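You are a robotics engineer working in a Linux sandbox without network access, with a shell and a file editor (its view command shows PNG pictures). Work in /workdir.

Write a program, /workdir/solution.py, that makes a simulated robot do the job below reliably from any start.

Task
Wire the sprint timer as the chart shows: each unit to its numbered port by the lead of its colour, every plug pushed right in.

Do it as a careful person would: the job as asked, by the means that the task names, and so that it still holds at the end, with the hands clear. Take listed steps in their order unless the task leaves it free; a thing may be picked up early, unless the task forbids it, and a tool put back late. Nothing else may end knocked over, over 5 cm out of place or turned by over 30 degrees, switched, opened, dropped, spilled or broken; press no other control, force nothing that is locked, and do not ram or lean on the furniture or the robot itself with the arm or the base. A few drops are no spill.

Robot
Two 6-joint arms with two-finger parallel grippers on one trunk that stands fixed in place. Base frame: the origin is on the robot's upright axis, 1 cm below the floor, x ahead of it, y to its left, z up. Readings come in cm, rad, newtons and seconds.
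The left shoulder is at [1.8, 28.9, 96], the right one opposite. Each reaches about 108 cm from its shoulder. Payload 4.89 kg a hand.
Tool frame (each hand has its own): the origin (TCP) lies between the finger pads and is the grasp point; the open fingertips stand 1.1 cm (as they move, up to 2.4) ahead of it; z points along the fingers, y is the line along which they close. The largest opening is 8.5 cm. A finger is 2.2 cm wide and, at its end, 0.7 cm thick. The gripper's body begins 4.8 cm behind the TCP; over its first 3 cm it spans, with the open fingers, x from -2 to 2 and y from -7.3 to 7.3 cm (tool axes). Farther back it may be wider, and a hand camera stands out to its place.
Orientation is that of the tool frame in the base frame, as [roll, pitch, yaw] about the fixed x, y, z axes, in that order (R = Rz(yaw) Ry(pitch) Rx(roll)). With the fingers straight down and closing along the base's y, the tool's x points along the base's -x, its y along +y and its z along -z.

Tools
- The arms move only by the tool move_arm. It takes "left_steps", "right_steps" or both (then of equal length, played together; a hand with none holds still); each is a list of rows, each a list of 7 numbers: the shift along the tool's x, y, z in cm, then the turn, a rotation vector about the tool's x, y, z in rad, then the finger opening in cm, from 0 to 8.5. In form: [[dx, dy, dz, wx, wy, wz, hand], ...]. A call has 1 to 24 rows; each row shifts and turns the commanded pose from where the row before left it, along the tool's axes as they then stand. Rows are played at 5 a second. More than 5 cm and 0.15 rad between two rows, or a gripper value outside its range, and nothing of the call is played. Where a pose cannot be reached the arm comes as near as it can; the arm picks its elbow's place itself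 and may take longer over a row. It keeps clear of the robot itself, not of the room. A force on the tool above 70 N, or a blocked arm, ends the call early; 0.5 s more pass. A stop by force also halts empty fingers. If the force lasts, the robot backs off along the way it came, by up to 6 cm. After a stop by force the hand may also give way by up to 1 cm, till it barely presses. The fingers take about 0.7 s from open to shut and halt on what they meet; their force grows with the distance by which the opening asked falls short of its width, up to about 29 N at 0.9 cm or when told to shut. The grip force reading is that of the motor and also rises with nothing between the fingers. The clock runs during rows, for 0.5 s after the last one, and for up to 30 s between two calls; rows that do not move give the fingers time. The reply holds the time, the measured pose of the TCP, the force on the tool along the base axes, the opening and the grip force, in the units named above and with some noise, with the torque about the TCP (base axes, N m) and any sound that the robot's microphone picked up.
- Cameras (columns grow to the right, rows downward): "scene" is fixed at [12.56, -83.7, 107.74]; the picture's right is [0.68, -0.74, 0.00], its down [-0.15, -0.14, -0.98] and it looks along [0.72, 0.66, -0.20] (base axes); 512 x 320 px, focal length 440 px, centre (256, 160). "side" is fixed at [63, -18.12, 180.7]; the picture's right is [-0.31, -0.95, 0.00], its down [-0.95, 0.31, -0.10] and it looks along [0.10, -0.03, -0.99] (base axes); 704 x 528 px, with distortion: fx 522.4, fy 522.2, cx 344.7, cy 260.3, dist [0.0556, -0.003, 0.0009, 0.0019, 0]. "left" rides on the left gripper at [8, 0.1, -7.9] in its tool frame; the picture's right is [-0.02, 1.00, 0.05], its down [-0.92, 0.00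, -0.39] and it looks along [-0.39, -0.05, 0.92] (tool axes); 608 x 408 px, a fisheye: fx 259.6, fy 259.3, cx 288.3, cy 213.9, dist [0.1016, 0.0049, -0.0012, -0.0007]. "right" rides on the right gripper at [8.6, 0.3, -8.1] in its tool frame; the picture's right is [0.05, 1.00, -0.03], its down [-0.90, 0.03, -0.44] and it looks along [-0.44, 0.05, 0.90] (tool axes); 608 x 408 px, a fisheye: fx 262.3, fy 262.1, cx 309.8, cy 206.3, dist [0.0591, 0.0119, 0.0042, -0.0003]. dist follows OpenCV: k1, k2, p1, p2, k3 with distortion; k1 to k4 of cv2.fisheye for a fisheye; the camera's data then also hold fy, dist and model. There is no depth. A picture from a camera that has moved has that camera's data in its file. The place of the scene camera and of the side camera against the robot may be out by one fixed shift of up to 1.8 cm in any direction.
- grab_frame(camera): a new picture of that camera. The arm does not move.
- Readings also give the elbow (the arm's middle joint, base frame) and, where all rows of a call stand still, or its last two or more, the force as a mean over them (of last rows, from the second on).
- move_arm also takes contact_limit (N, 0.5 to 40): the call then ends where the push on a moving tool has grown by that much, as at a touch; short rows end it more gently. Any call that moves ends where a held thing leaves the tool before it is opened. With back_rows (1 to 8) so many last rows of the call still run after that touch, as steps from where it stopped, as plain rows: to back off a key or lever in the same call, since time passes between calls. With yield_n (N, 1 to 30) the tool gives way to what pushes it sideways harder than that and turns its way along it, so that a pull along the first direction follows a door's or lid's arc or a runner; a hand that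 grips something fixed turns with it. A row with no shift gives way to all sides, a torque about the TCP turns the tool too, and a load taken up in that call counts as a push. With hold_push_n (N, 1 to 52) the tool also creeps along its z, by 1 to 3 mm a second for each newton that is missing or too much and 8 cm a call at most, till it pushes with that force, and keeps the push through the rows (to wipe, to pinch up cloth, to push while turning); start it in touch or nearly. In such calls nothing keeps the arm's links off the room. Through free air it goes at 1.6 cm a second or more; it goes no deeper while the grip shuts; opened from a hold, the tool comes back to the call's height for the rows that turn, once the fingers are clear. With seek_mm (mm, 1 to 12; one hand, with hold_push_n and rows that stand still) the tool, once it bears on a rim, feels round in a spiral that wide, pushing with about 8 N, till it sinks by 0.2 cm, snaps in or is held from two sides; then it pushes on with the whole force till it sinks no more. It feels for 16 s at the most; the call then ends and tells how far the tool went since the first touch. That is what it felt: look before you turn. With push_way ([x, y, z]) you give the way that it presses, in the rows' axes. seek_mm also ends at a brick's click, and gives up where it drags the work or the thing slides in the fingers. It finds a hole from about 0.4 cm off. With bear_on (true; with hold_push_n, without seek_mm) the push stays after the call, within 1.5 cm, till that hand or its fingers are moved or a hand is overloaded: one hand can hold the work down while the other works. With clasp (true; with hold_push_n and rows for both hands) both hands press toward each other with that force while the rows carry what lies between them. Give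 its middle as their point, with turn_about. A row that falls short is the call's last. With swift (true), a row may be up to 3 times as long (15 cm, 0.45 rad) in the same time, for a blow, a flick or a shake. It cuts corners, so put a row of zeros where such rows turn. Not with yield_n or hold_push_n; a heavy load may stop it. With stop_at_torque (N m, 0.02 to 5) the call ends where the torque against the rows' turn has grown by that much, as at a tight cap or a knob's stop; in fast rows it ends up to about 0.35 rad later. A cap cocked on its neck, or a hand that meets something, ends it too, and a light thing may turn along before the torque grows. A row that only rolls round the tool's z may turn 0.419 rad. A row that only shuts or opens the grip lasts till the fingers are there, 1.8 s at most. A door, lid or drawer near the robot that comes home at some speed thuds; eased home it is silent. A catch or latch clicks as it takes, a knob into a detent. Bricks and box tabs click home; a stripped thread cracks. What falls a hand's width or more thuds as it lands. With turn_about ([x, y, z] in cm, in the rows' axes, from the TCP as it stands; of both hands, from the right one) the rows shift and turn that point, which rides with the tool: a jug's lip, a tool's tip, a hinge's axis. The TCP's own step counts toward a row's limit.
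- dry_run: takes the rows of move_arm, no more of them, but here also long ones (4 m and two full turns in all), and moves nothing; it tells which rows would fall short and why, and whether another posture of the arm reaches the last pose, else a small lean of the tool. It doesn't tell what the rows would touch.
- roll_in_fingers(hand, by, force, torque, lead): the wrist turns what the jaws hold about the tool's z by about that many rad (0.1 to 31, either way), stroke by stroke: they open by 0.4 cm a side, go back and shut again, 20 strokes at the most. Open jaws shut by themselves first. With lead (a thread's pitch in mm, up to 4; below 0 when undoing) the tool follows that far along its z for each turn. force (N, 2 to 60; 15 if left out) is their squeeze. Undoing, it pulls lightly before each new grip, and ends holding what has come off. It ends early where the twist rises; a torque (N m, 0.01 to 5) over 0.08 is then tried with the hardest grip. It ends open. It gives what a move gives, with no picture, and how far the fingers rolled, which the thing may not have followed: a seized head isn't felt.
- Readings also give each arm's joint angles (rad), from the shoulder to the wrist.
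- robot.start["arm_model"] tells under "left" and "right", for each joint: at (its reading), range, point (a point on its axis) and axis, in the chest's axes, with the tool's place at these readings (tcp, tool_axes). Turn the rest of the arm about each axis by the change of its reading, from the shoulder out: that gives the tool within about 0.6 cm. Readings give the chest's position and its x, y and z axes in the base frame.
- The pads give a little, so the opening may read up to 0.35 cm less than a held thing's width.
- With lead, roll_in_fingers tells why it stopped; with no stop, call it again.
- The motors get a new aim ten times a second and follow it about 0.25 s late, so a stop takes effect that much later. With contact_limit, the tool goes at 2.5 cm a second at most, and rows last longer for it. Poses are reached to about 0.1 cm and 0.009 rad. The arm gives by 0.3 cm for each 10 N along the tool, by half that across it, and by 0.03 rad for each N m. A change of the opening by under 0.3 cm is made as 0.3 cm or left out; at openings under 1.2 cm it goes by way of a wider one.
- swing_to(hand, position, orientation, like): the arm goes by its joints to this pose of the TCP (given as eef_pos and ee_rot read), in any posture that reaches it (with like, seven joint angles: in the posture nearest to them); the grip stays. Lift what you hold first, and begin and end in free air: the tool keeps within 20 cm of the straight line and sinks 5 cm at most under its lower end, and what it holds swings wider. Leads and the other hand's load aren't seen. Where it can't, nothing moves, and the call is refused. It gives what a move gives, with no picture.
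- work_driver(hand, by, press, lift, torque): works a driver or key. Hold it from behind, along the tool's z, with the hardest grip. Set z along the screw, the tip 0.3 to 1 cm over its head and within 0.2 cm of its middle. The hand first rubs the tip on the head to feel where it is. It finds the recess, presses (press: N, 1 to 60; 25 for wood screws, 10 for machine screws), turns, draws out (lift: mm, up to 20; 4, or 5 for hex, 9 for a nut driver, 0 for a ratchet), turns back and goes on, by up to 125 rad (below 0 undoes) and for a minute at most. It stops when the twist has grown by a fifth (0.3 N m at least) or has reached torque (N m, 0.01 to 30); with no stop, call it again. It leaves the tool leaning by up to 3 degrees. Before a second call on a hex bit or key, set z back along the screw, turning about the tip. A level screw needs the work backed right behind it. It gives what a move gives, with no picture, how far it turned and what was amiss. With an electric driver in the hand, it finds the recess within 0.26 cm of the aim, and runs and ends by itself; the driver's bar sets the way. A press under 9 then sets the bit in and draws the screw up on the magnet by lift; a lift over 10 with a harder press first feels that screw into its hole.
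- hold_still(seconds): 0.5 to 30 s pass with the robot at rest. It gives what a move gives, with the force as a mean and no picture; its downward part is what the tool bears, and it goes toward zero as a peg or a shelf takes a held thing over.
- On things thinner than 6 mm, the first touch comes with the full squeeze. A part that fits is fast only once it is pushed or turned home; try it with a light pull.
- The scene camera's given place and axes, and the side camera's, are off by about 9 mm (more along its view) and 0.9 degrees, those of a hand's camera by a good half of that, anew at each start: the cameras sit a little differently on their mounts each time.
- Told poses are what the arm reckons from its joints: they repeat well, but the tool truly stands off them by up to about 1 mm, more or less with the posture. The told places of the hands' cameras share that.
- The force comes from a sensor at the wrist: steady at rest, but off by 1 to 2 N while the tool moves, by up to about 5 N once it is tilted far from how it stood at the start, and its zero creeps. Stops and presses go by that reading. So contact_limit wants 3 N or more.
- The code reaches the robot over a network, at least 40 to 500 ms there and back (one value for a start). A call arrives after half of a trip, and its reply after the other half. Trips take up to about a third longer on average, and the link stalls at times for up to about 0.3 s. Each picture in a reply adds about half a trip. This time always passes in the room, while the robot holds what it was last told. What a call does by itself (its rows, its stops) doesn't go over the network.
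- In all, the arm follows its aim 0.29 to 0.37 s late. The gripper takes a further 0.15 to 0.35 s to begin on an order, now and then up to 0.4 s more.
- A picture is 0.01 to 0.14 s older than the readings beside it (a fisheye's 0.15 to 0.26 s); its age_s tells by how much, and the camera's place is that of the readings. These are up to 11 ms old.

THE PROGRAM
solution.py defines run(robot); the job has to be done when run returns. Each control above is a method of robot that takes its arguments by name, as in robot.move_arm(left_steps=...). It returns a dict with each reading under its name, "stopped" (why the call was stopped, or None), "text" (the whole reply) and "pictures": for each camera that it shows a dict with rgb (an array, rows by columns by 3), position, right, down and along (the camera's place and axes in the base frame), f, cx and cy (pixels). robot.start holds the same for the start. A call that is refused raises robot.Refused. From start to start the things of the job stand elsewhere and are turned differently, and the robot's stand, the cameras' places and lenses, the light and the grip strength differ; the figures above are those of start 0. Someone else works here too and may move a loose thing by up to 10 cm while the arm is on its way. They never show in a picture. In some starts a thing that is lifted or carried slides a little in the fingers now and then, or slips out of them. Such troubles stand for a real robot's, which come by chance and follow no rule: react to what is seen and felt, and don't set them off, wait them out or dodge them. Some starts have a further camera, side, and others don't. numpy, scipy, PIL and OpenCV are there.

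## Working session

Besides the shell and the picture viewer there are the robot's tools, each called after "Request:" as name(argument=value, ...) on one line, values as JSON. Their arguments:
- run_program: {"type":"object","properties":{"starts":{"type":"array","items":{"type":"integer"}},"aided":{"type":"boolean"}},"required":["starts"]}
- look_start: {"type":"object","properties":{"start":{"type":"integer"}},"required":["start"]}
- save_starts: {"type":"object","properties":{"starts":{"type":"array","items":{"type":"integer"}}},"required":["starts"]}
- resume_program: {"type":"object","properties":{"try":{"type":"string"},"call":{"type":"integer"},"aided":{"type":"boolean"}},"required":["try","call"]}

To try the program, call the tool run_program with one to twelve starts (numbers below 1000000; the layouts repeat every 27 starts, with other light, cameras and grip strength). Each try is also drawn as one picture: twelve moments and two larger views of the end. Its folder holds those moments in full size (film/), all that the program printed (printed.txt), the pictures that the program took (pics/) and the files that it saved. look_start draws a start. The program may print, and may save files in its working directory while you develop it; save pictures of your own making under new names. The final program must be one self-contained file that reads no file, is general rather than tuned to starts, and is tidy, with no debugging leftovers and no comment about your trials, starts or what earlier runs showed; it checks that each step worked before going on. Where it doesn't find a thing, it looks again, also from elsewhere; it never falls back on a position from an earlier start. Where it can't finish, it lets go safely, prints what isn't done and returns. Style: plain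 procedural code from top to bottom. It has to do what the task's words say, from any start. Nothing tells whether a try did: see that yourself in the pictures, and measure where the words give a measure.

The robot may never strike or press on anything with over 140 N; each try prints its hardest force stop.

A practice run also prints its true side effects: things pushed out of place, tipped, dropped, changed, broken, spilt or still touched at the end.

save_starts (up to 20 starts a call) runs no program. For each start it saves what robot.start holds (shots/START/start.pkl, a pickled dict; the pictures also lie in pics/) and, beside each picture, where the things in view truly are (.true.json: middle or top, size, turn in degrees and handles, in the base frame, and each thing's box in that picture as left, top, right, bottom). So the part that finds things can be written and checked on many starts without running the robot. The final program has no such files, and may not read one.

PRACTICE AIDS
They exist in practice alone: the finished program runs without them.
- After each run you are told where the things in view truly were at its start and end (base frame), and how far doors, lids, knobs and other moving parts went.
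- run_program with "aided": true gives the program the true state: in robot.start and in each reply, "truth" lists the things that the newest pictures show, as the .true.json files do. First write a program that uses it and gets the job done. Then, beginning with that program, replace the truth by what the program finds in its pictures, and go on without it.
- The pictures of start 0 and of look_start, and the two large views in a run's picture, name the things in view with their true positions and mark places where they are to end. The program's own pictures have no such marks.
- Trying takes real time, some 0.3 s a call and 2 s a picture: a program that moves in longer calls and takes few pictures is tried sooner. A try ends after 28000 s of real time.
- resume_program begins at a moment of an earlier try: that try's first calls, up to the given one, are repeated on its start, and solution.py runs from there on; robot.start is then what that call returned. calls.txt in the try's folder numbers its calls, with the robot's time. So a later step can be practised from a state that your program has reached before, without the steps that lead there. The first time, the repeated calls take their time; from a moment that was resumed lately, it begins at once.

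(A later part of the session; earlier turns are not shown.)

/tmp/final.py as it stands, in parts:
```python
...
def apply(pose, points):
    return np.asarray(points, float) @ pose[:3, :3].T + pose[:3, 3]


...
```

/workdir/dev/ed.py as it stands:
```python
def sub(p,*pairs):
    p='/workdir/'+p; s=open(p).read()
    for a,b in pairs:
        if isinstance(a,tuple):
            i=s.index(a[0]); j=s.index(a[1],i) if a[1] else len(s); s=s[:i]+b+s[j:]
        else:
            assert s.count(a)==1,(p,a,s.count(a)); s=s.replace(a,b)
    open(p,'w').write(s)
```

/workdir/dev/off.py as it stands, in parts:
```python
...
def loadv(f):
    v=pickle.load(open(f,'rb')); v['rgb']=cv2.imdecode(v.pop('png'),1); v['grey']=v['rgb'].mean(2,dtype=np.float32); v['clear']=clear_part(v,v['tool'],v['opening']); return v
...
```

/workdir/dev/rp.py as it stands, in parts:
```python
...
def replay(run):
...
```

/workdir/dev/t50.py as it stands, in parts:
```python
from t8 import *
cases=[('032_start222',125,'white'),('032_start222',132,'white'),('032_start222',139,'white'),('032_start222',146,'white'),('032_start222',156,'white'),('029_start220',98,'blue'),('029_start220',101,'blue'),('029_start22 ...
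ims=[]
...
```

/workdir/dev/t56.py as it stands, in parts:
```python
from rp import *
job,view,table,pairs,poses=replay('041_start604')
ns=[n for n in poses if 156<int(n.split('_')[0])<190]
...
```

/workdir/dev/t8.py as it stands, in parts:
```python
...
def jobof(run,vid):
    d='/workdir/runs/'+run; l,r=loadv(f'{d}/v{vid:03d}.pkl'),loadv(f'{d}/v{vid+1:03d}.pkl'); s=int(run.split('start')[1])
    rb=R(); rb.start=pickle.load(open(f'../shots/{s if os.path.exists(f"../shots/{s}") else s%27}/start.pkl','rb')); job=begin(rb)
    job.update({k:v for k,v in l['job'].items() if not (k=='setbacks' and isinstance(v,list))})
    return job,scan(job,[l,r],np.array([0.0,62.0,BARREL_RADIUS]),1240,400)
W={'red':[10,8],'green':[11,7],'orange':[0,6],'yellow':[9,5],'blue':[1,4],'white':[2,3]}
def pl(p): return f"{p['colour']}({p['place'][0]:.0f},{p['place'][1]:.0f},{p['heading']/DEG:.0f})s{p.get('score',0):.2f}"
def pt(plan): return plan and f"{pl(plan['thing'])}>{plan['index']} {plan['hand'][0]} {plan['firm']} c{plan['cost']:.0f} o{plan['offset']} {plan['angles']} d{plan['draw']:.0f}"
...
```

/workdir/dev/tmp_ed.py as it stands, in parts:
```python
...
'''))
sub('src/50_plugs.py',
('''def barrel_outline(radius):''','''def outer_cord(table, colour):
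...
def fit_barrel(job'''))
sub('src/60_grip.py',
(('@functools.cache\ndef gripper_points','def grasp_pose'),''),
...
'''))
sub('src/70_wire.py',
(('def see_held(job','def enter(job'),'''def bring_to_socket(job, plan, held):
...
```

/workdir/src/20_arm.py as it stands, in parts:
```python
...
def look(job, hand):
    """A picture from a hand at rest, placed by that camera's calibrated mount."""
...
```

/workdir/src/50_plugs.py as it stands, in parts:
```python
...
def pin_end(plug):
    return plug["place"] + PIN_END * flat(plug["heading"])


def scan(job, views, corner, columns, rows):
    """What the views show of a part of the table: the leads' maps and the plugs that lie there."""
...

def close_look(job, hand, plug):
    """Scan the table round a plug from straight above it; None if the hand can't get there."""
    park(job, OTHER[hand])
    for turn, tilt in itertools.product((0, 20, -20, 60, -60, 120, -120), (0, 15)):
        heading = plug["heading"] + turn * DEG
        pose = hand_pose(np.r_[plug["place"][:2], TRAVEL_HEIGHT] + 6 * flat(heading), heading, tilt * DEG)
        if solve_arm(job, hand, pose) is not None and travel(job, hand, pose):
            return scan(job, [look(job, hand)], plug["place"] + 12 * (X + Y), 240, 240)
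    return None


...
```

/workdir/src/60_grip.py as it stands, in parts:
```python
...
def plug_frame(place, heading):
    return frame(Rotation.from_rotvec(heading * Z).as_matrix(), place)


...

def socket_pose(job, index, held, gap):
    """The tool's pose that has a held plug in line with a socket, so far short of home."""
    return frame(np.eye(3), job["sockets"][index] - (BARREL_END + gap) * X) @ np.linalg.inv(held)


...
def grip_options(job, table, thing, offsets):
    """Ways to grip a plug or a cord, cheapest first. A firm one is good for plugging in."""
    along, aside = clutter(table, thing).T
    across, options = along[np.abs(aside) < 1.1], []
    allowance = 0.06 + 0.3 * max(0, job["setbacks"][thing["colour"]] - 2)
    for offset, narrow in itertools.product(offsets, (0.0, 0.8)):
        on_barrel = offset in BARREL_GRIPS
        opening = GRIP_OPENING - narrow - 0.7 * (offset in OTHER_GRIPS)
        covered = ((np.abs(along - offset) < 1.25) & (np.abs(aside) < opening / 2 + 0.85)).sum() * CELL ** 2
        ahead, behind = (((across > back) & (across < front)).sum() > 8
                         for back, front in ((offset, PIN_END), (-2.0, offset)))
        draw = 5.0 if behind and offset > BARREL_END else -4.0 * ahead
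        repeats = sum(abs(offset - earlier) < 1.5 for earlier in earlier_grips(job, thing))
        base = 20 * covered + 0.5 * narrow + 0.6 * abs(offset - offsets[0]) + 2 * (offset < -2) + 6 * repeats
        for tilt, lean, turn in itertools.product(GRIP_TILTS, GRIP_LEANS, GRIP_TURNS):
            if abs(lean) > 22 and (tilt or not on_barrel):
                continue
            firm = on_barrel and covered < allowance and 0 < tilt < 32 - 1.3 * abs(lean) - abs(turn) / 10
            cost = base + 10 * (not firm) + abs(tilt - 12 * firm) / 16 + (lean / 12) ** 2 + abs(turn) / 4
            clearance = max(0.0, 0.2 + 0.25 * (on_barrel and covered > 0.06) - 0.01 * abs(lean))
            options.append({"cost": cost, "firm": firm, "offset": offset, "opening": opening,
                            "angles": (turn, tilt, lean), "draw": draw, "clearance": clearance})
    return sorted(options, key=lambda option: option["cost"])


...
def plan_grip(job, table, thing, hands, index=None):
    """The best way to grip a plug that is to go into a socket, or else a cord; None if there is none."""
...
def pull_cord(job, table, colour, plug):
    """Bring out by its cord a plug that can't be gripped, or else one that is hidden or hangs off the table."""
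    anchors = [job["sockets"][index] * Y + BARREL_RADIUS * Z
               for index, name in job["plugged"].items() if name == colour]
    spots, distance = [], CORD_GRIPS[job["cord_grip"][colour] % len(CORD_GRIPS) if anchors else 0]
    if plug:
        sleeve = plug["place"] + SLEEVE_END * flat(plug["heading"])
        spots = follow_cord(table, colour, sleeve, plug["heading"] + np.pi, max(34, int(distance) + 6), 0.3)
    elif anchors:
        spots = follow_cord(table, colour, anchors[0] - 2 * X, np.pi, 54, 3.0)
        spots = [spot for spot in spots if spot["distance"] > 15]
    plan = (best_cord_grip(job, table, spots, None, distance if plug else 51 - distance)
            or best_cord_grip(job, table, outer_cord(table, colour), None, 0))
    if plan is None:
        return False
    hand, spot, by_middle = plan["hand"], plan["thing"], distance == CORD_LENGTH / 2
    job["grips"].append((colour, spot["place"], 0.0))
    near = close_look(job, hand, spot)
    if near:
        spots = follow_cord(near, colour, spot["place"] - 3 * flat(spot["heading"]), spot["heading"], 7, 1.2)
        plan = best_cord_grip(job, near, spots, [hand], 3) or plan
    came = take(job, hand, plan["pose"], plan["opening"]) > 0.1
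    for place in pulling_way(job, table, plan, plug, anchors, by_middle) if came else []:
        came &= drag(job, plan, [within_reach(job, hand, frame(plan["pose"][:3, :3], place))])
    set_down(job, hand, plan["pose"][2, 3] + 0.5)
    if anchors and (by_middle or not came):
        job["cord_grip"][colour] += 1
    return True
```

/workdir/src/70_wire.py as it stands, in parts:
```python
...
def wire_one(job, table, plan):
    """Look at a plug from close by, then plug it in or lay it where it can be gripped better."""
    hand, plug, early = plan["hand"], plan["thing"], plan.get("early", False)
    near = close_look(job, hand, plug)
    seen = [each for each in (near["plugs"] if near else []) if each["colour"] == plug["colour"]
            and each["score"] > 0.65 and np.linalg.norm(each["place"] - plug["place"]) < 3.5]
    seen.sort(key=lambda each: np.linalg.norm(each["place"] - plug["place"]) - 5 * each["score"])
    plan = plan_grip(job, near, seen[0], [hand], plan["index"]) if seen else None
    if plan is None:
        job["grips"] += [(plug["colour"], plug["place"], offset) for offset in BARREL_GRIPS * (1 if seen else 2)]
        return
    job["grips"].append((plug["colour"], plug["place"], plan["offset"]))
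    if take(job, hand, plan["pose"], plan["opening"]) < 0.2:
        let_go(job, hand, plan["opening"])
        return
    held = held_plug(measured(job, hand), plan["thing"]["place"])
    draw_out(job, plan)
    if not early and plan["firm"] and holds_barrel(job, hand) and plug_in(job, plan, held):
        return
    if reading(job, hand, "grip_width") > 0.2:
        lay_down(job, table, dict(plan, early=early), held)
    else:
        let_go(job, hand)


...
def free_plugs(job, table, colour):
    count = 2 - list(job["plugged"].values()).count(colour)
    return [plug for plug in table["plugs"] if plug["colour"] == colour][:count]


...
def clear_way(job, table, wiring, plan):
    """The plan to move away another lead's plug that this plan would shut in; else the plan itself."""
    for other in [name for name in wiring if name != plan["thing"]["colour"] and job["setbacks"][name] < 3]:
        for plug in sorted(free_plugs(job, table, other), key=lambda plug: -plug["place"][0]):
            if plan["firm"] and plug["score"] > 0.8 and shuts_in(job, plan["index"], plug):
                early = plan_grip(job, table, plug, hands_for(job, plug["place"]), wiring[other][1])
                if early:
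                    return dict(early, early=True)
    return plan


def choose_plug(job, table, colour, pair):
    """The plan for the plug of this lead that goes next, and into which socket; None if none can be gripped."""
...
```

View /tmp/a.png

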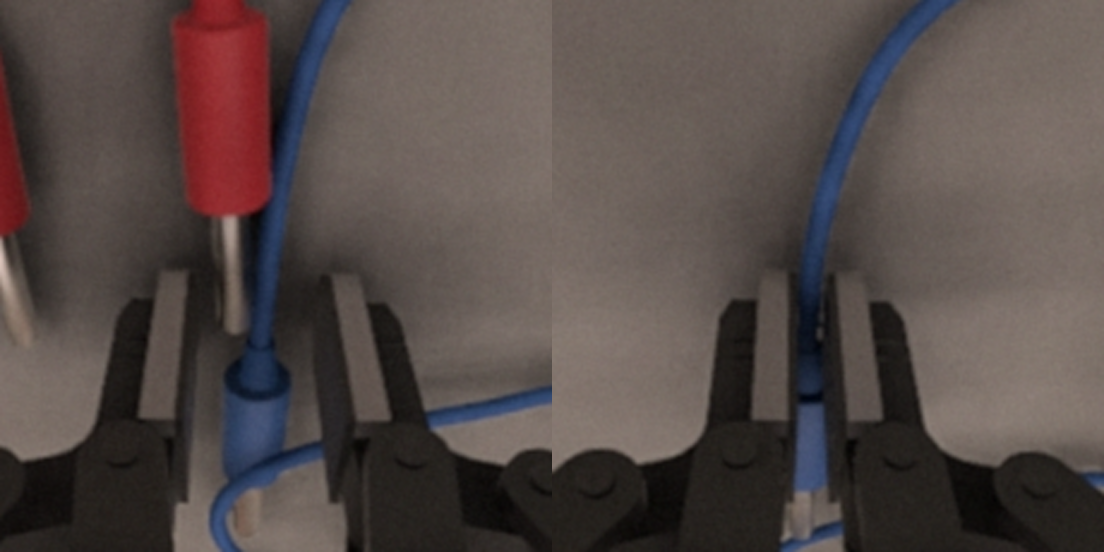

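```bash
cd /workdir/dev && python - <<'E'
from ed import sub
sub('src/50_plugs.py',('''def close_look(job, hand, plug):
    """Scan the table round a plug from straight above it; None if the hand can't get there."""''','''def close_look(job, table, hand, plug):
    """Scan round a plug from straight above it, keeping the plugs known at the picture's rim; None if out of reach."""'''),
('''            return scan(job, [look(job, hand)], plug["place"] + 12 * (X + Y), 240, 240)
''','''            near = scan(job, [look(job, hand)], plug["place"] + 12 * (X + Y), 240, 240)
            near["plugs"] += [known for known in table["plugs"] if np.linalg.norm(known["place"] - plug["place"]) > 4.5
                              and all(np.linalg.norm(known["place"] - seen["place"]) > 2 for seen in near["plugs"])]
            return near
'''))
sub('src/60_grip.py',('near = close_look(job, hand, spot)','near = close_look(job, table, hand, spot)'),
('''def socket_pose(job''','''def pinches_pin(table, thing, offset, opening):
    """Whether a grip would close on the round tip of another plug's pin, which would shoot that plug away."""
    to_thing = np.linalg.inv(plug_frame(thing["place"], thing["heading"]))
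    tips = [apply(to_thing, pin_end(other)) for other in table["plugs"] if other is not thing and other["score"] > 0.7]
    return any(abs(along - offset) < 1.5 and abs(aside) < opening / 2 + 0.3 for along, aside, _ in tips)


def socket_pose(job'''),
('''2 * (offset < -2) + 6 * repeats
''','''2 * (offset < -2) + 6 * repeats
        base += 15 * pinches_pin(table, thing, offset, opening)
'''))
sub('src/70_wire.py',('near = close_look(job, hand, plug)','near = close_look(job, table, hand, plug)'))
E
cat > t57.py <<'E'
from rp import *
job,view,table,pairs,poses=replay('041_start604'); job['plugged']={4:'blue'}; job['setbacks']['blue']=1
t=table(('153_left','155_right')); plan=choose_plug(job,t,'blue',W['blue']); print([pl(p) for p in t['plugs'] if p['colour'] in('red','blue')],pt(plan))
plug=free_plugs(job,t,'blue')[0]
close_look.__globals__.update(look=lambda *a:view('160_left'),travel=lambda *a:True,park=lambda *a:None)
near=close_look(job,t,'left',plug) if close_look.__code__.co_argcount==4 else close_look(job,'left',plug)
print([pl(p) for p in near['plugs'] if p['colour'] in('red','blue')],pt(plan_grip(job,near,[p for p in near['plugs'] if p['colour']=='blue'][0],['left'],1)))
E
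SRC=/workdir/old/src040 python t57.py; python t57.py
```

```text
['red(-18,7,-93)s1.02', 'red(-14,7,-90)s1.01', 'blue(-14,-0,-96)s0.79'] blue(-14,-0,-96)s0.79>1 l False c-3 o-0.3 (0, 0, 0) d-4
['red(-18,7,-90)s0.78', 'red(-14,7,87)s0.67', 'blue(-14,-0,-96)s0.95'] blue(-14,-0,-96)s0.95>1 l False c14 o-3.0 (0, 0, 0) d-4
['red(-18,7,-93)s1.02', 'red(-14,7,-90)s1.01', 'blue(-14,-0,-96)s0.79'] blue(-14,-0,-96)s0.79>1 l False c-3 o-0.3 (0, 0, 0) d-4
['red(-18,7,-90)s0.78', 'red(-14,7,87)s0.67', 'blue(-14,-0,-96)s0.95'] blue(-14,-0,-96)s0.95>1 l False c14 o-3.0 (0, 0, 0) d-4
```

```bash
cd /workdir/dev && python - <<'E'
from ed import sub
sub('src/50_plugs.py',('''keeping the plugs known at the picture's rim; None if out of reach."""''','''keeping neighbours that were seen better; None if out of reach."""'''),
(('''            near["plugs"] += [known''','''            return near'''),'''            for known in table["plugs"]:
                same = [seen["score"] for seen in near["plugs"] if np.linalg.norm(known["place"] - seen["place"]) < 2]
                if np.linalg.norm(known["place"] - plug["place"]) > 4.5 and known["score"] > max(same, default=0) + 0.1:
                    near["plugs"].append(known)
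'''))
E
python t57.py
cat > t58.py <<'E'
# how the close-up plans of earlier logged tries change
from t8 import *
from multiprocessing import Pool
def one(run):
    out=[]; log=open(f'../runs/{run}/log.txt').read().split('\n'); ov=None; close=None
    for l in log:
        w=l.split()
        if w[:1]==['look'] and w[2:4]==['left','overview']: ov=int(w[1])
        if w[:1]==['look'] and w[3]=='close_look': close=int(w[1])
        if w[:1]==['PLAN'] and 'none' not in l and ('shift' in l or int(w[4][1:])>2):
            c=w[1].split('(')[0]; x,y,_=map(float,w[1].split('(')[1].split(')')[0].split(',')); idx=int(w[1].split('>')[1])
            job,t=jobof(run,ov); v=loadv(f'../runs/{run}/v{close:03d}.pkl'); plug={'place':np.array([x,y,.73]),'heading':0.}
            close_look.__globals__.update(look=lambda *a:v,travel=lambda *a:True,park=lambda *a:None)
            near=close_look(job,t,v['hand'],plug) if close_look.__code__.co_argcount==4 else close_look(job,v['hand'],plug)
            ps=[p for p in near['plugs'] if p['colour']==c and np.linalg.norm(p['place']-plug['place'])<2] if near else []
            out.append(f"{run} {close} {ps and pt(plan_grip(job,near,ps[0],[v['hand']],idx))}")
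    return out
if __name__=='__main__':
    for o in Pool(4).map(one,sorted(os.path.basename(d) for d in glob.glob('../runs/032_*'))): print('\n'.join(o))
E
SRC=/workdir/old/src040 python t58.py > /tmp/o.txt; python t58.py > /tmp/n.txt; wc -l /tmp/o.txt; diff /tmp/o.txt /tmp/n.txt | grep '^[<>]' | cut -c1-100 | sed 's/032_start//'
```

```text
['red(-18,7,-93)s1.02', 'red(-14,7,-90)s1.01', 'blue(-14,-0,-96)s0.79'] blue(-14,-0,-96)s0.79>1 l False c-3 o-0.3 (0, 0, 0) d-4
['red(-18,7,-90)s0.78', 'red(-14,7,87)s0.67', 'blue(-14,-0,-96)s0.95', 'red(-18,7,-93)s1.02', 'red(-14,7,-90)s1.01'] blue(-14,-0,-96)s0.95>1 l False c18 o-0.3 (0, 0, 0) d-4
101 /tmp/o.txt
< 222 46 orange(-8,3,-69)s0.96>0 l False c30 o2.9 (0, 0, 8) d-4
> 222 46 orange(-8,3,-69)s0.96>0 l False c35 o-0.3 (0, 0, 0) d-4
< 235 80 yellow(-26,7,-105)s0.92>9 l False c15 o4.3 (0, 0, 0) d5
> 235 80 yellow(-26,7,-105)s0.92>9 l False c30 o4.3 (0, 0, 0) d5
```

```bash
cd /workdir && cat src/*.py > solution.py && cp -r src old/src045 && awk 'length>120{print FILENAME": "FNR}' solution.py; python -c "import solution" && grep -c -E 'open\(|pickle' solution.py
```

```text
0
```

Request:
run_program(starts=[631,625,621,639,623,627,628,630,641,618,619,620])

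```text
start 631: the program ran to its end; ended at 2330 s after 806 calls; force stops 0; side effects: none; picture: runs/045_start631/film.png
truly, at the start (base frame, cm): green lead middle [59.0, -1.7, 74.6]; green plug middle [51.2, 13.9, 75.0], turned 20.0 degrees; green plug middle [55.1, 15.2, 75.0], turned 20.0 degrees; red lead middle [54.5, 45.2, 74.6]; red plug middle [56.1, 27.8, 75.0], turned -168.0 degrees; red plug middle [60.0, 28.7, 75.0], turned -168.0 degrees; yellow lead middle [45.2, 55.5, 74.6]; yellow plug middle [46.1, 38.0, 75.0], turned -170.0 degrees; yellow plug middle [50.1, 38.7, 75.0], turned -170.0 degrees; white lead middle [74.9, -1.5, 74.6]; white plug middle [68.1, 13.9, 75.0], turned 29.0 degrees; white plug middle [71.7, 15.9, 75.0], turned 29.0 degrees; blue lead middle [64.0, 45.2, 74.6]; blue plug middle [64.5, 27.8, 75.0], turned -172.0 degrees; blue plug middle [68.4, 28.3, 75.0], turned -172.0 degrees; orange lead middle [68.8, -5.8, 74.6]
truly, at the end (base frame, cm): green lead middle [54.8, 43.5, 75.8]; green plug middle [65.5, 62.3, 78.3], turned -76.0 degrees; green plug middle [73.1, 32.4, 78.3], turned -76.0 degrees; red lead middle [57.2, 39.2, 76.3]; red plug middle [72.1, 36.7, 78.3], turned -76.0 degrees; red plug middle [67.8, 53.1, 78.3], turned -75.0 degrees; yellow lead middle [58.8, 31.9, 76.1]; yellow plug middle [70.2, 44.0, 78.3], turned -76.0 degrees; yellow plug middle [75.2, 23.9, 78.3], turned -76.0 degrees; white lead middle [71.7, 1.1, 76.0]; white plug middle [77.5, 15.3, 78.3], turned 105.0 degrees; white plug middle [79.2, 8.1, 78.3], turned -76.0 degrees; blue lead middle [63.3, 5.0, 75.6]; blue plug middle [81.6, -1.1, 78.3], turned -76.0 degrees; blue plug middle [76.3, 19.6,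 78.3], turned -76.0 degrees; orange lead middle [65.7, 5.5, 75.8]
All plugs are home.

start 625: the program ran to its end; ended at 2084 s after 694 calls; force stops 0; side effects: none; picture: runs/045_start625/film.png
truly, at the start (base frame, cm): green lead middle [51.1, -9.7, 72.5]; green plug middle [50.9, 7.3, 75.5], turned -14.0 degrees; green plug middle [54.9, 6.3, 75.5], turned -12.0 degrees; red lead middle [52.8, 46.0, 75.3]; red plug middle [55.6, 28.6, 75.5], turned -166.0 degrees; red plug middle [59.8, 30.1, 75.5], turned -162.0 degrees; yellow lead middle [51.4, 46.9, 75.4]; yellow plug middle [47.5, 30.0, 75.5], turned 173.0 degrees; yellow plug middle [51.5, 29.4, 75.5], turned 174.0 degrees; white lead middle [77.6, -6.5, 75.0]; white plug middle [71.0, 9.6, 75.5], turned 16.0 degrees; white plug middle [74.9, 10.7, 75.5], turned 16.0 degrees; blue lead middle [57.6, 44.4, 75.2]; blue plug middle [66.6, 29.0, 75.5], turned -146.0 degrees; blue plug middle [69.5, 32.2, 75.5], turned -142.0 degrees; orange lead middle [63.7, -17.6, 75.0]
truly, at the end (base frame, cm): green lead middle [63.5, 33.4, 77.3]; green plug middle [67.8, 56.5, 78.8], turned -80.0 degrees; green plug middle [74.6, 26.4, 78.8], turned -78.0 degrees; red lead middle [66.4, 28.6, 77.7]; red plug middle [69.9, 47.2, 78.8], turned 104.0 degrees; red plug middle [73.6, 30.7, 78.8], turned 102.0 degrees; yellow lead middle [67.0, 22.6, 78.2]; yellow plug middle [76.6, 17.8, 78.8], turned -78.0 degrees; yellow plug middle [72.0, 38.0, 78.8], turned -77.0 degrees; white lead middle [63.0, 2.7, 76.2]; white plug middle [80.1, 1.9, 78.8], turned -78.0 degrees; white plug middle [78.5, 9.2, 78.8], turned -77.0 degrees; blue lead middle [70.5, 11.4, 78.4]; blue plug middle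 [82.2, -7.4, 78.8], turned 101.0 degrees; blue plug middle [77.4, 13.5, 78.8], turned -78.0 degrees; orange lead middle [68.4, 2.3, 77.0]
All plugs are home.

start 621: the program ran to its end; ended at 2104 s after 727 calls; force stops 0; side effects: none; picture: runs/045_start621/film.png
truly, at the start (base frame, cm): green lead middle [62.4, -45.0, 73.5]; green plug middle [62.4, -27.6, 73.9], turned -7.0 degrees; green plug middle [66.5, -28.1, 73.9], turned -7.0 degrees; red lead middle [81.6, 5.3, 73.6]; red plug middle [75.0, -11.2, 73.9], turned 161.0 degrees; red plug middle [78.3, -11.3, 73.9], turned 162.0 degrees; yellow lead middle [72.7, 6.7, 73.5]; yellow plug middle [65.1, -9.0, 73.9], turned 161.0 degrees; yellow plug middle [68.9, -10.3, 73.9], turned 161.0 degrees; white lead middle [78.4, -50.9, 73.5]; white plug middle [78.4, -34.5, 73.9], turned 10.0 degrees; white plug middle [82.3, -33.8, 73.9], turned 11.0 degrees; blue lead middle [84.2, 6.4, 73.5]; blue plug middle [85.5, -10.8, 73.9], turned -174.0 degrees; blue plug middle [89.3, -10.4, 73.9], turned -176.0 degrees; orange lead middle [73.2, -40.4, 73.4]
truly, at the end (base frame, cm): green lead middle [79.2, -2.9, 75.0]; green plug middle [97.4, 9.1, 77.2], turned -103.0 degrees; green plug middle [90.6, -21.0, 77.2], turned -103.0 degrees; red lead middle [82.5, -15.3, 76.0]; red plug middle [91.5, -16.7, 77.2], turned -103.0 degrees; red plug middle [95.2, -0.2, 77.2], turned -102.0 degrees; yellow lead middle [75.9, -19.6, 74.6]; yellow plug middle [88.6, -29.6, 77.2], turned -103.0 degrees; yellow plug middle [93.2, -9.4, 77.2], turned -103.0 degrees; white lead middle [72.0, -44.5, 74.3]; white plug middle [86.7, -38.2, 77.2], turned -103.0 degrees; white plug middle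 [85.0, -45.5, 77.2], turned -103.0 degrees; blue lead middle [80.1, -35.7, 76.2]; blue plug middle [87.6, -33.9, 77.2], turned 78.0 degrees; blue plug middle [82.8, -54.7, 77.2], turned -103.0 degrees; orange lead middle [73.5, -41.5, 74.8]
All plugs are home.

start 639: the program ran to its end; ended at 1877 s after 687 calls; force stops 0; side effects: none; picture: runs/045_start639/film.png
truly, at the start (base frame, cm): green lead middle [45.9, -46.6, 74.6]; green plug middle [48.3, -29.3, 75.1], turned -15.0 degrees; green plug middle [52.2, -30.4, 75.1], turned -15.0 degrees; red lead middle [72.0, 9.9, 74.6]; red plug middle [62.8, -4.9, 75.1], turned 155.0 degrees; red plug middle [66.4, -6.6, 75.1], turned 155.0 degrees; yellow lead middle [49.5, 0.4, 71.3]; yellow plug middle [53.1, -15.8, 75.1], turned 24.0 degrees; yellow plug middle [56.6, -13.8, 75.1], turned 25.0 degrees; white lead middle [62.9, -57.0, 74.6]; white plug middle [65.2, -39.7, 75.1], turned -20.0 degrees; white plug middle [69.1, -40.7, 75.1], turned -14.0 degrees; blue lead middle [77.5, -6.0, 74.6]; blue plug middle [69.5, -20.2, 75.1], turned 140.0 degrees; blue plug middle [72.5, -22.8, 75.1], turned 140.0 degrees; orange lead middle [59.4, -41.3, 74.6]
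truly, at the end (base frame, cm): green lead middle [72.4, -1.8, 76.5]; green plug middle [77.7, -18.5, 78.4], turned -103.0 degrees; green plug middle [84.8, 11.6, 78.4], turned -103.0 degrees; red lead middle [71.8, 1.2, 75.7]; red plug middle [78.7, -14.2, 78.3], turned -104.0 degrees; red plug middle [82.6, 2.3, 78.4], turned -103.0 degrees; yellow lead middle [64.5, -9.9, 75.7]; yellow plug middle [75.6, -27.1, 78.3], turned -103.0 degrees; yellow plug middle [80.5, -6.9, 78.4], turned 74.0 degrees; white lead middle [58.8, -43.4, 75.8]; white plug middle [71.9, -42.9, 78.4], turned -104.0 degrees; white plug middle [73.6, -35.6, 78.3], turned -103.0 degrees; blue lead middle [58.1, -43.1, 76.2]; blue plug middle [69.6, -52.2, 78.3], turned -103.0 degrees; blue plug middle [74.6, -31.4, 78.4], turned -103.0 degrees; orange lead middle [61.3, -40.8, 76.4]
All plugs are home.

start 623: the program ran to its end; ended at 1660 s after 547 calls; force stops 0; side effects: none; picture: runs/045_start623/film.png
truly, at the start (base frame, cm): green lead middle [53.0, -31.4, 74.4]; green plug middle [51.0, -14.0, 74.8], turned 0.0 degrees; green plug middle [55.0, -14.0, 74.8], turned 0.0 degrees; red lead middle [60.5, 19.6, 74.6]; red plug middle [60.9, 2.5, 74.8], turned -172.0 degrees; red plug middle [64.9, 3.1, 74.8], turned -173.0 degrees; yellow lead middle [57.9, 33.0, 74.6]; yellow plug middle [54.0, 16.0, 74.8], turned 175.0 degrees; yellow plug middle [57.6, 15.7, 74.8], turned 175.0 degrees; white lead middle [70.5, -22.9, 74.4]; white plug middle [69.7, -5.5, 74.8], turned -4.0 degrees; white plug middle [73.7, -5.8, 74.8], turned -4.0 degrees; blue lead middle [63.6, 26.9, 74.5]; blue plug middle [70.5, 11.6, 74.8], turned -150.0 degrees; blue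 plug middle [74.4, 12.5, 74.8], turned -148.0 degrees; orange lead middle [61.0, -25.4, 74.4]
truly, at the end (base frame, cm): green lead middle [67.1, 14.6, 76.2]; green plug middle [78.4, 33.7, 78.1], turned -91.0 degrees; green plug middle [78.1, 2.8, 78.1], turned -90.0 degrees; red lead middle [68.6, 12.1, 77.2]; red plug middle [78.0, 7.2, 78.1], turned -90.0 degrees; red plug middle [78.2, 24.2, 78.1], turned -91.0 degrees; yellow lead middle [71.9, 0.7, 77.4]; yellow plug middle [78.2, 14.7, 78.1], turned 95.0 degrees; yellow plug middle [78.0, -6.0, 78.1], turned -91.0 degrees; white lead middle [67.0, -26.5, 76.3]; white plug middle [77.8, -22.3, 78.1], turned -91.0 degrees; white plug middle [77.9, -14.8, 78.1], turned -92.0 degrees; blue lead middle [70.1, -13.1, 77.9]; blue plug middle [77.6, -31.8, 78.1], turned -91.0 degrees; blue plug middle [77.9, -10.4, 78.1], turned -91.0 degrees; orange lead middle [65.3, -21.2, 75.7]
All plugs are home.

start 627: the program ran to its end; ended at 2861 s after 933 calls; force stops 0; side effects: none; picture: runs/045_start627/film.png
truly, at the start (base frame, cm): green lead middle [60.2, -6.6, 74.4]; green plug middle [57.0, 10.9, 74.8], turned 5.0 degrees; green plug middle [60.3, 10.3, 74.8], turned 1.0 degrees; red lead middle [57.0, 52.6, 74.3]; red plug middle [58.6, 35.2, 74.8], turned -168.0 degrees; red plug middle [62.6, 36.1, 74.8], turned -168.0 degrees; yellow lead middle [48.1, 48.5, 74.3]; yellow plug middle [49.5, 31.2, 74.8], turned -169.0 degrees; yellow plug middle [53.4, 32.0, 74.8], turned -169.0 degrees; white lead middle [79.2, 8.0, 74.3]; white plug middle [72.8, 23.2, 74.8], turned 32.0 degrees; white plug middle [76.2, 25.4, 74.8], turned 32.0 degrees; blue lead middle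 [65.1, 52.4, 74.3]; blue plug middle [67.8, 35.2, 74.8], turned -165.0 degrees; blue plug middle [71.7, 36.2, 74.8], turned -165.0 degrees; orange lead middle [64.2, 0.4, 74.4]
truly, at the end (base frame, cm): green lead middle [61.1, 43.9, 75.7]; green plug middle [69.6, 65.3, 78.1], turned -75.0 degrees; green plug middle [77.3, 35.3, 78.1], turned -75.0 degrees; red lead middle [59.9, 43.5, 75.7]; red plug middle [76.1, 39.6, 78.1], turned -76.0 degrees; red plug middle [71.8, 56.0, 78.1], turned -75.0 degrees; yellow lead middle [67.8, 30.2, 76.8]; yellow plug middle [79.4, 26.8, 78.1], turned -75.0 degrees; yellow plug middle [74.2, 46.9, 78.1], turned -76.0 degrees; white lead middle [70.5, 11.2, 75.9]; white plug middle [83.4, 11.0, 78.1], turned 106.0 degrees; white plug middle [81.6, 18.3, 78.1], turned 105.0 degrees; blue lead middle [71.6, 11.0, 76.3]; blue plug middle [80.5, 22.6, 78.1], turned -75.0 degrees; blue plug middle [85.9, 1.8, 78.1], turned -76.0 degrees; orange lead middle [69.8, 10.7, 76.0]
All plugs are home.

start 628: the program ran to its end; ended at 2382 s after 855 calls; force stops 0; side effects: none; picture: runs/045_start628/film.png
truly, at the start (base frame, cm): green lead middle [47.2, -42.5, 75.1]; green plug middle [50.2, -25.3, 75.5], turned -17.0 degrees; green plug middle [54.1, -26.5, 75.5], turned -17.0 degrees; red lead middle [66.9, 17.7, 75.2]; red plug middle [62.3, 1.2, 75.5], turned 171.0 degrees; red plug middle [65.8, 0.1, 75.5], turned 171.0 degrees; yellow lead middle [63.9, 6.2, 75.1]; yellow plug middle [52.6, -7.0, 75.5], turned 147.0 degrees; yellow plug middle [56.0, -9.5, 75.5], turned 146.0 degrees; white lead middle [67.8, -44.8, 75.1]; white plug middle [67.0, -28.6, 75.5], turned 15.0 degrees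; white plug middle [71.0, -27.5, 75.5], turned 15.0 degrees; blue lead middle [74.7, 18.7, 75.2]; blue plug middle [71.7, 2.0, 75.5], turned 160.0 degrees; blue plug middle [74.0, 1.4, 75.5], turned 175.0 degrees; orange lead middle [62.8, -29.5, 75.1]
truly, at the end (base frame, cm): green lead middle [71.5, 2.3, 76.7]; green plug middle [84.2, 23.7, 78.8], turned -99.0 degrees; green plug middle [78.9, -6.8, 78.8], turned -100.0 degrees; red lead middle [65.1, 6.8, 76.3]; red plug middle [79.6, -2.4, 78.8], turned -100.0 degrees; red plug middle [82.6, 14.3, 78.8], turned -100.0 degrees; yellow lead middle [67.0, 0.2, 76.5]; yellow plug middle [80.9, 5.0, 78.8], turned -100.0 degrees; yellow plug middle [77.4, -15.4, 78.8], turned -100.0 degrees; white lead middle [59.9, -30.6, 75.9]; white plug middle [74.5, -31.5, 78.8], turned -100.0 degrees; white plug middle [75.9, -24.1, 78.8], turned -100.0 degrees; blue lead middle [65.6, -23.8, 76.7]; blue plug middle [76.6, -19.8, 78.8], turned -100.0 degrees; blue plug middle [72.8, -40.8, 78.8], turned -99.0 degrees; orange lead middle [67.6, -27.9, 77.0]
All plugs are home.

start 630: the program ran to its end; ended at 1738 s after 628 calls; force stops 0; side effects: none; picture: runs/045_start630/film.png
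truly, at the start (base frame, cm): green lead middle [43.1, -34.0, 69.5]; green plug middle [49.8, -19.9, 75.3], turned 145.0 degrees; green plug middle [52.3, -23.1, 75.3], turned 140.0 degrees; red lead middle [64.3, 26.9, 75.1]; red plug middle [60.9, 10.8, 75.3], turned -178.0 degrees; red plug middle [64.7, 8.8, 75.3], turned 174.0 degrees; yellow lead middle [59.8, 18.7, 75.0]; yellow plug middle [50.8, 3.7, 75.3], turned 158.0 degrees; yellow plug middle [54.5, 2.1, 75.3], turned 154.0 degrees; white lead middle [70.2, -27.8, 74.9]; white plug middle [70.2, -10.3, 75.3], turned -7.0 degrees; white plug middle [74.2, -10.8, 75.3], turned -7.0 degrees; blue lead middle [68.6, 13.4, 74.9]; blue plug middle [61.2, -2.3, 75.3], turned 160.0 degrees; blue plug middle [64.8, -3.6, 75.3], turned 160.0 degrees; orange lead middle [58.9, -31.0, 74.9]
truly, at the end (base frame, cm): green lead middle [63.3, 15.9, 76.9]; green plug middle [78.4, 29.9, 78.6], turned 88.0 degrees; green plug middle [77.1, -1.0, 78.6], turned -92.0 degrees; red lead middle [66.6, 8.9, 77.0]; red plug middle [77.9, 20.4, 78.6], turned -92.0 degrees; red plug middle [77.3, 3.4, 78.6], turned -92.0 degrees; yellow lead middle [66.9, -8.1, 77.1]; yellow plug middle [76.8, -9.8, 78.6], turned -92.0 degrees; yellow plug middle [77.5, 10.9, 78.6], turned -92.0 degrees; white lead middle [63.7, -28.9, 75.8]; white plug middle [76.2, -26.0, 78.6], turned -92.0 degrees; white plug middle [76.5, -18.6, 78.6], turned -92.0 degrees; blue lead middle [67.3, -19.0, 78.1]; blue plug middle [76.6, -14.2, 78.6], turned 88.0 degrees; blue plug middle [75.7, -35.5, 78.6], turned -92.0 degrees; orange lead middle [65.1, -25.4, 76.4]
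All plugs are home.

start 641: the program ran to its end; ended at 1782 s after 649 calls; force stops 0; side effects: none; picture: runs/045_start641/film.png
truly, at the start (base frame, cm): green lead middle [45.4, -42.4, 74.8]; green plug middle [51.9, -26.2, 75.4], turned -29.0 degrees; green plug middle [55.4, -28.1, 75.4], turned -29.0 degrees; red lead middle [66.4, -2.1, 74.9]; red plug middle [62.6, -19.1, 75.4], turned 174.0 degrees; red plug middle [66.7, -19.5, 75.4], turned 174.0 degrees; yellow lead middle [59.4, 6.1, 74.9]; yellow plug middle [55.9, -10.9, 75.4], turned 175.0 degrees; yellow plug middle [59.9, -11.3, 75.4], turned 175.0 degrees; white lead middle [68.8, -55.6, 74.9]; white plug middle [67.2, -39.8, 75.4], turned 21.0 degrees; white plug middle [71.0, -38.3, 75.4], turned 21.0 degrees; blue lead middle [71.7, -11.8, 74.9]; blue plug middle [68.8, -28.9, 75.4], turned 177.0 degrees; blue plug middle [72.8, -29.2, 75.4], turned 177.0 degrees; orange lead middle [57.4, -52.0, 74.9]
truly, at the end (base frame, cm): green lead middle [71.5, -5.0, 76.4]; green plug middle [87.3, 6.0, 78.6], turned -104.0 degrees; green plug middle [79.6, -23.9, 78.6], turned -105.0 degrees; red lead middle [69.3, -8.2, 76.3]; red plug middle [80.7, -19.6, 78.6], turned -105.0 degrees; red plug middle [84.9, -3.2, 78.7], turned -104.0 degrees; yellow lead middle [67.9, -15.3, 76.1]; yellow plug middle [77.3, -32.4, 78.7], turned -105.0 degrees; yellow plug middle [82.5, -12.4, 78.6], turned -105.0 degrees; white lead middle [63.2, -50.1, 76.1]; white plug middle [75.1, -40.9, 78.7], turned -105.0 degrees; white plug middle [73.2, -48.2, 78.7], turned -105.0 degrees; blue lead middle [59.6, -46.4, 75.9]; blue plug middle [76.2, -36.7, 78.7], turned -104.0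 degrees; blue plug middle [70.7, -57.4, 78.6], turned -104.0 degrees; orange lead middle [59.1, -43.7, 75.9]
All plugs are home.

start 618: the program ran to its end; ended at 2189 s after 714 calls; force stops 0; side effects: none; picture: runs/045_start618/film.png
truly, at the start (base frame, cm): green lead middle [44.2, -28.9, 74.3]; green plug middle [50.0, -12.5, 75.1], turned -28.0 degrees; green plug middle [53.6, -14.4, 75.1], turned -28.0 degrees; red lead middle [65.3, 8.4, 74.6]; red plug middle [60.1, -8.3, 75.1], turned 169.0 degrees; red plug middle [64.1, -9.0, 75.1], turned 169.0 degrees; yellow lead middle [60.2, 16.7, 74.6]; yellow plug middle [53.8, 0.5, 75.1], turned 165.0 degrees; yellow plug middle [57.7, -0.5, 75.1], turned 165.0 degrees; white lead middle [66.0, -44.7, 74.6]; white plug middle [65.4, -28.5, 75.1], turned 14.0 degrees; white plug middle [69.3, -27.5, 75.1], turned 14.0 degrees; blue lead middle [75.5, 12.3, 74.6]; blue plug middle [71.3, -4.0, 75.1], turned 161.0 degrees; blue plug middle [75.1, -5.3, 75.1], turned 161.0 degrees; orange lead middle [49.4, -41.8, 74.6]
truly, at the end (base frame, cm): green lead middle [65.9, 9.7, 75.9]; green plug middle [83.6, 21.4, 78.4], turned -102.0 degrees; green plug middle [77.5, -8.9, 78.4], turned -101.0 degrees; red lead middle [65.7, 0.6, 76.1]; red plug middle [81.8, 12.0, 78.4], turned -101.0 degrees; red plug middle [78.3, -4.6, 78.4], turned -101.0 degrees; yellow lead middle [64.9, -7.6, 76.1]; yellow plug middle [79.8, 2.7, 78.4], turned -101.0 degrees; yellow plug middle [75.8, -17.6, 78.4], turned -101.0 degrees; white lead middle [59.6, -35.1, 75.8]; white plug middle [72.6, -33.5, 78.4], turned -101.0 degrees; white plug middle [74.1, -26.2, 78.4], turned -101.0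 degrees; blue lead middle [63.8, -21.6, 76.6]; blue plug middle [70.8, -42.9, 78.4], turned -101.0 degrees; blue plug middle [75.0, -21.9, 78.4], turned -101.0 degrees; orange lead middle [58.6, -30.7, 75.7]
All plugs are home.

start 619: the program ran to its end; ended at 1990 s after 622 calls; force stops 0; side effects: none; picture: runs/045_start619/film.png
truly, at the start (base frame, cm): green lead middle [57.6, -6.9, 73.8]; green plug middle [50.2, 8.9, 74.3], turned 18.0 degrees; green plug middle [54.1, 10.2, 74.3], turned 18.0 degrees; red lead middle [52.6, 38.2, 73.8]; red plug middle [57.5, 21.4, 74.3], turned -157.0 degrees; red plug middle [61.2, 23.0, 74.3], turned -157.0 degrees; yellow lead middle [41.3, 46.0, 73.8]; yellow plug middle [46.5, 29.3, 74.3], turned -156.0 degrees; yellow plug middle [50.2, 31.0, 74.3], turned -156.0 degrees; white lead middle [76.4, -6.7, 73.8]; white plug middle [68.6, 8.9, 74.3], turned 20.0 degrees; white plug middle [72.4, 10.3, 74.3], turned 20.0 degrees; blue lead middle [62.9, 40.9, 73.8]; blue plug middle [66.9, 23.9, 74.3], turned -160.0 degrees; blue plug middle [70.6, 25.3, 74.3], turned -160.0 degrees; orange lead middle [66.0, -9.0, 73.8]
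truly, at the end (base frame, cm): green lead middle [56.0, 43.2, 75.3]; green plug middle [66.7, 59.6, 77.6], turned -77.0 degrees; green plug middle [73.3, 29.5, 77.6], turned -78.0 degrees; red lead middle [56.3, 39.9, 75.2]; red plug middle [72.4, 33.8, 77.6], turned -77.0 degrees; red plug middle [68.7, 50.3, 77.6], turned -77.0 degrees; yellow lead middle [57.5, 28.8, 75.0]; yellow plug middle [75.2, 20.9, 77.6], turned -77.0 degrees; yellow plug middle [70.8, 41.1, 77.6], turned -77.0 degrees; white lead middle [68.1, -1.4, 75.1]; white plug middle [78.9, 5.0, 77.6], turned -77.0 degrees; white plug middle [77.3, 12.3, 77.6], turned -77.0 degrees; blue lead middle [63.9, 8.0, 75.3]; blue plug middle [80.9, -4.3, 77.6], turned -78.0 degrees; blue plug middle [76.3, 16.6, 77.6], turned -77.0 degrees; orange lead middle [64.3, 1.8, 75.1]
All plugs are home.

start 620: the program ran to its end; ended at 1721 s after 642 calls; force stops 0; side effects: none; picture: runs/045_start620/film.png
truly, at the start (base frame, cm): green lead middle [54.4, -37.6, 75.2]; green plug middle [51.5, -20.4, 75.7], turned 3.0 degrees; green plug middle [55.5, -20.2, 75.7], turned 3.0 degrees; red lead middle [64.3, 24.3, 75.2]; red plug middle [60.7, 7.3, 75.7], turned 174.0 degrees; red plug middle [64.7, 6.9, 75.7], turned 175.0 degrees; yellow lead middle [57.3, 8.5, 75.2]; yellow plug middle [52.5, -8.3, 75.7], turned 171.0 degrees; yellow plug middle [56.4, -8.9, 75.7], turned 171.0 degrees; white lead middle [74.7, -31.6, 75.2]; white plug middle [71.3, -14.5, 75.7], turned 5.0 degrees; white plug middle [75.3, -14.2, 75.7], turned 5.0 degrees; blue lead middle [72.3, 14.4, 75.2]; blue plug middle [71.6, -2.4, 75.7], turned 173.0 degrees; blue plug middle [75.5,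 -2.9, 75.7], turned 173.0 degrees; orange lead middle [64.8, -37.3, 75.2]
truly, at the end (base frame, cm): green lead middle [63.1, 16.0, 76.4]; green plug middle [78.1, 31.4, 79.0], turned -90.0 degrees; green plug middle [78.2, 0.5, 79.0], turned -90.0 degrees; red lead middle [61.5, 13.6, 76.4]; red plug middle [78.1, 4.9, 79.0], turned -90.0 degrees; red plug middle [78.0, 21.9, 79.0], turned -90.0 degrees; yellow lead middle [62.1, 1.9, 76.5]; yellow plug middle [78.2, -8.3, 79.0], turned -90.0 degrees; yellow plug middle [78.1, 12.4, 79.0], turned -90.0 degrees; white lead middle [68.3, -29.6, 76.9]; white plug middle [78.2, -17.1, 79.0], turned 90.0 degrees; white plug middle [78.3, -24.6, 79.0], turned -90.0 degrees; blue lead middle [66.8, -30.2, 77.7]; blue plug middle [78.2, -12.7, 79.0], turned -89.0 degrees; blue plug middle [78.3, -34.1, 79.0], turned -90.0 degrees; orange lead middle [63.0, -24.1, 76.4]
All plugs are home.
```

```bash
cd /workdir && cat src/*.py | cmp - solution.py && echo SAME && wc -l solution.py && python dev/fin.py 045 631 625 621 639 623 627 628 630 641 618 619 620; cat dev/fin.py
```

```text
SAME
1543 solution.py
# last close-up of each socket: fin.py run starts...
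import cv2,glob,os,sys,json,numpy as np
rows=[]
for s in sys.argv[2:]:
    fs=sorted(glob.glob(f'/workdir/runs/{sys.argv[1]}_start{s}/pics/*t.png'),key=lambda f:-int(os.path.basename(f).split('_')[0]))
    got=[]
    for f in fs:
        d=json.load(open(f[:-3]+'json')); p=np.array(d['position'])
        if len(got)<12 and all(abs(p[1]-q[1])>3 for q,_,_ in got): got.append((p,f,d))
    ims=[]
    for p,f,d in sorted(got,key=lambda g:-g[0][1]):
        im=cv2.imread(f); x,y=int(d['cx']),int(d['cy']); ims.append(im[y-75:y+35,x-42:x+42][::-1,::-1])
    r=np.clip(np.hstack(ims)*1.3,0,255).astype(np.uint8); cv2.putText(r,s,(2,106),0,0.5,(0,255,255),1); rows.append(r)
cv2.imwrite('/tmp/a.png',np.vstack(rows))
```

View /tmp/a.png

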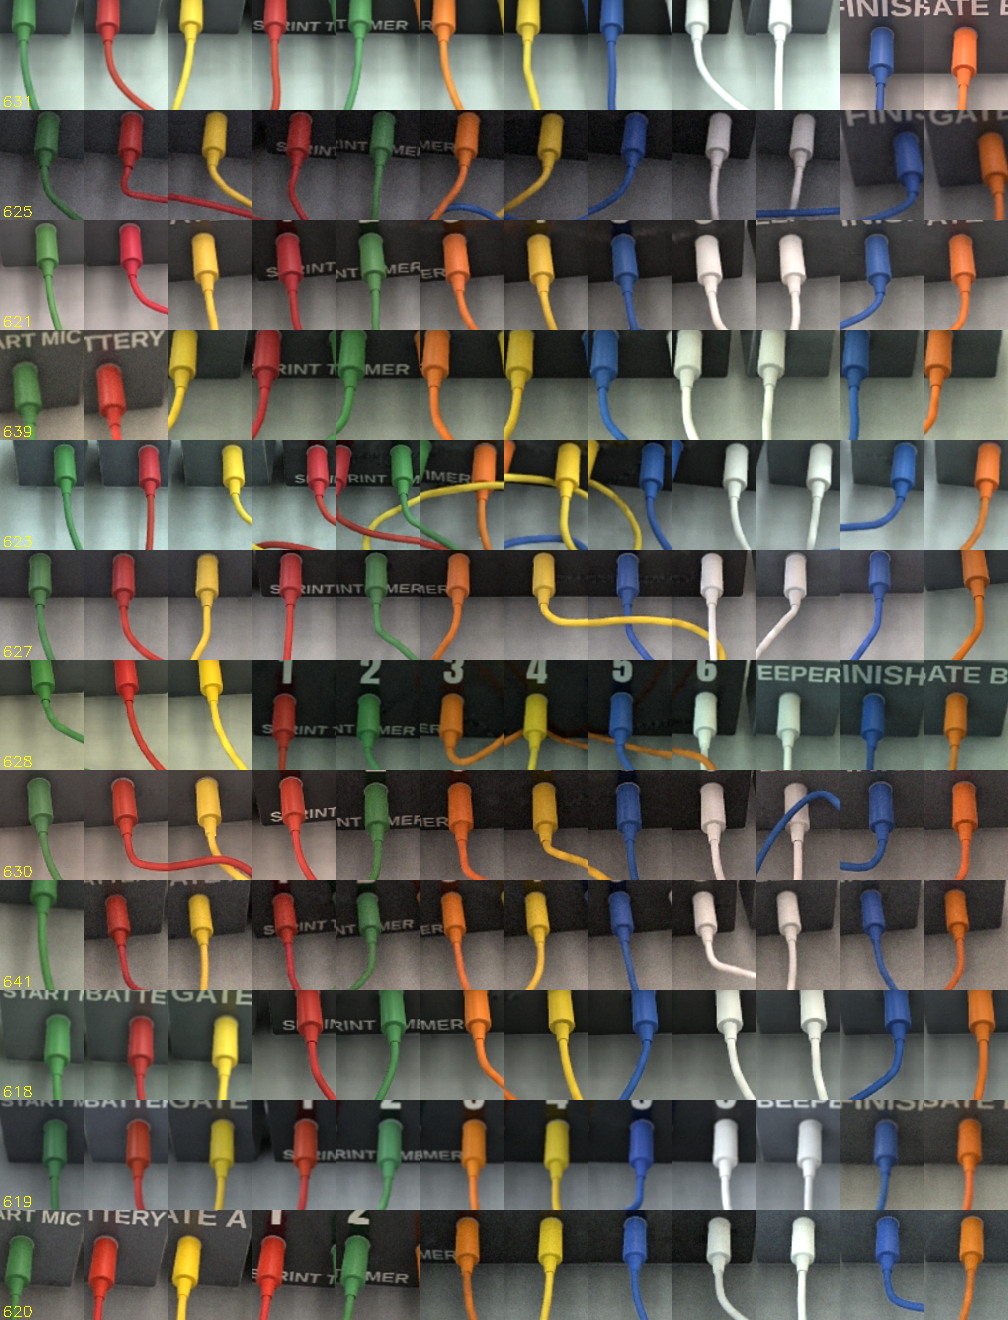

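```bash
cd /workdir && for s in 631 625 621 639 623 627 628 630 641 618 619 620; do echo "== $s"; cat runs/045_start$s/printed.txt | head -20; done; ls runs/045_start631
```

```text
== 631
All plugs are home.
== 625
All plugs are home.
== 621
All plugs are home.
== 639
All plugs are home.
== 623
All plugs are home.
== 627
All plugs are home.
== 628
All plugs are home.
== 630
All plugs are home.
== 641
All plugs are home.
== 618
All plugs are home.
== 619
All plugs are home.
== 620
All plugs are home.
calls.txt
film
film.png
pics
printed.txt
solution.py
```

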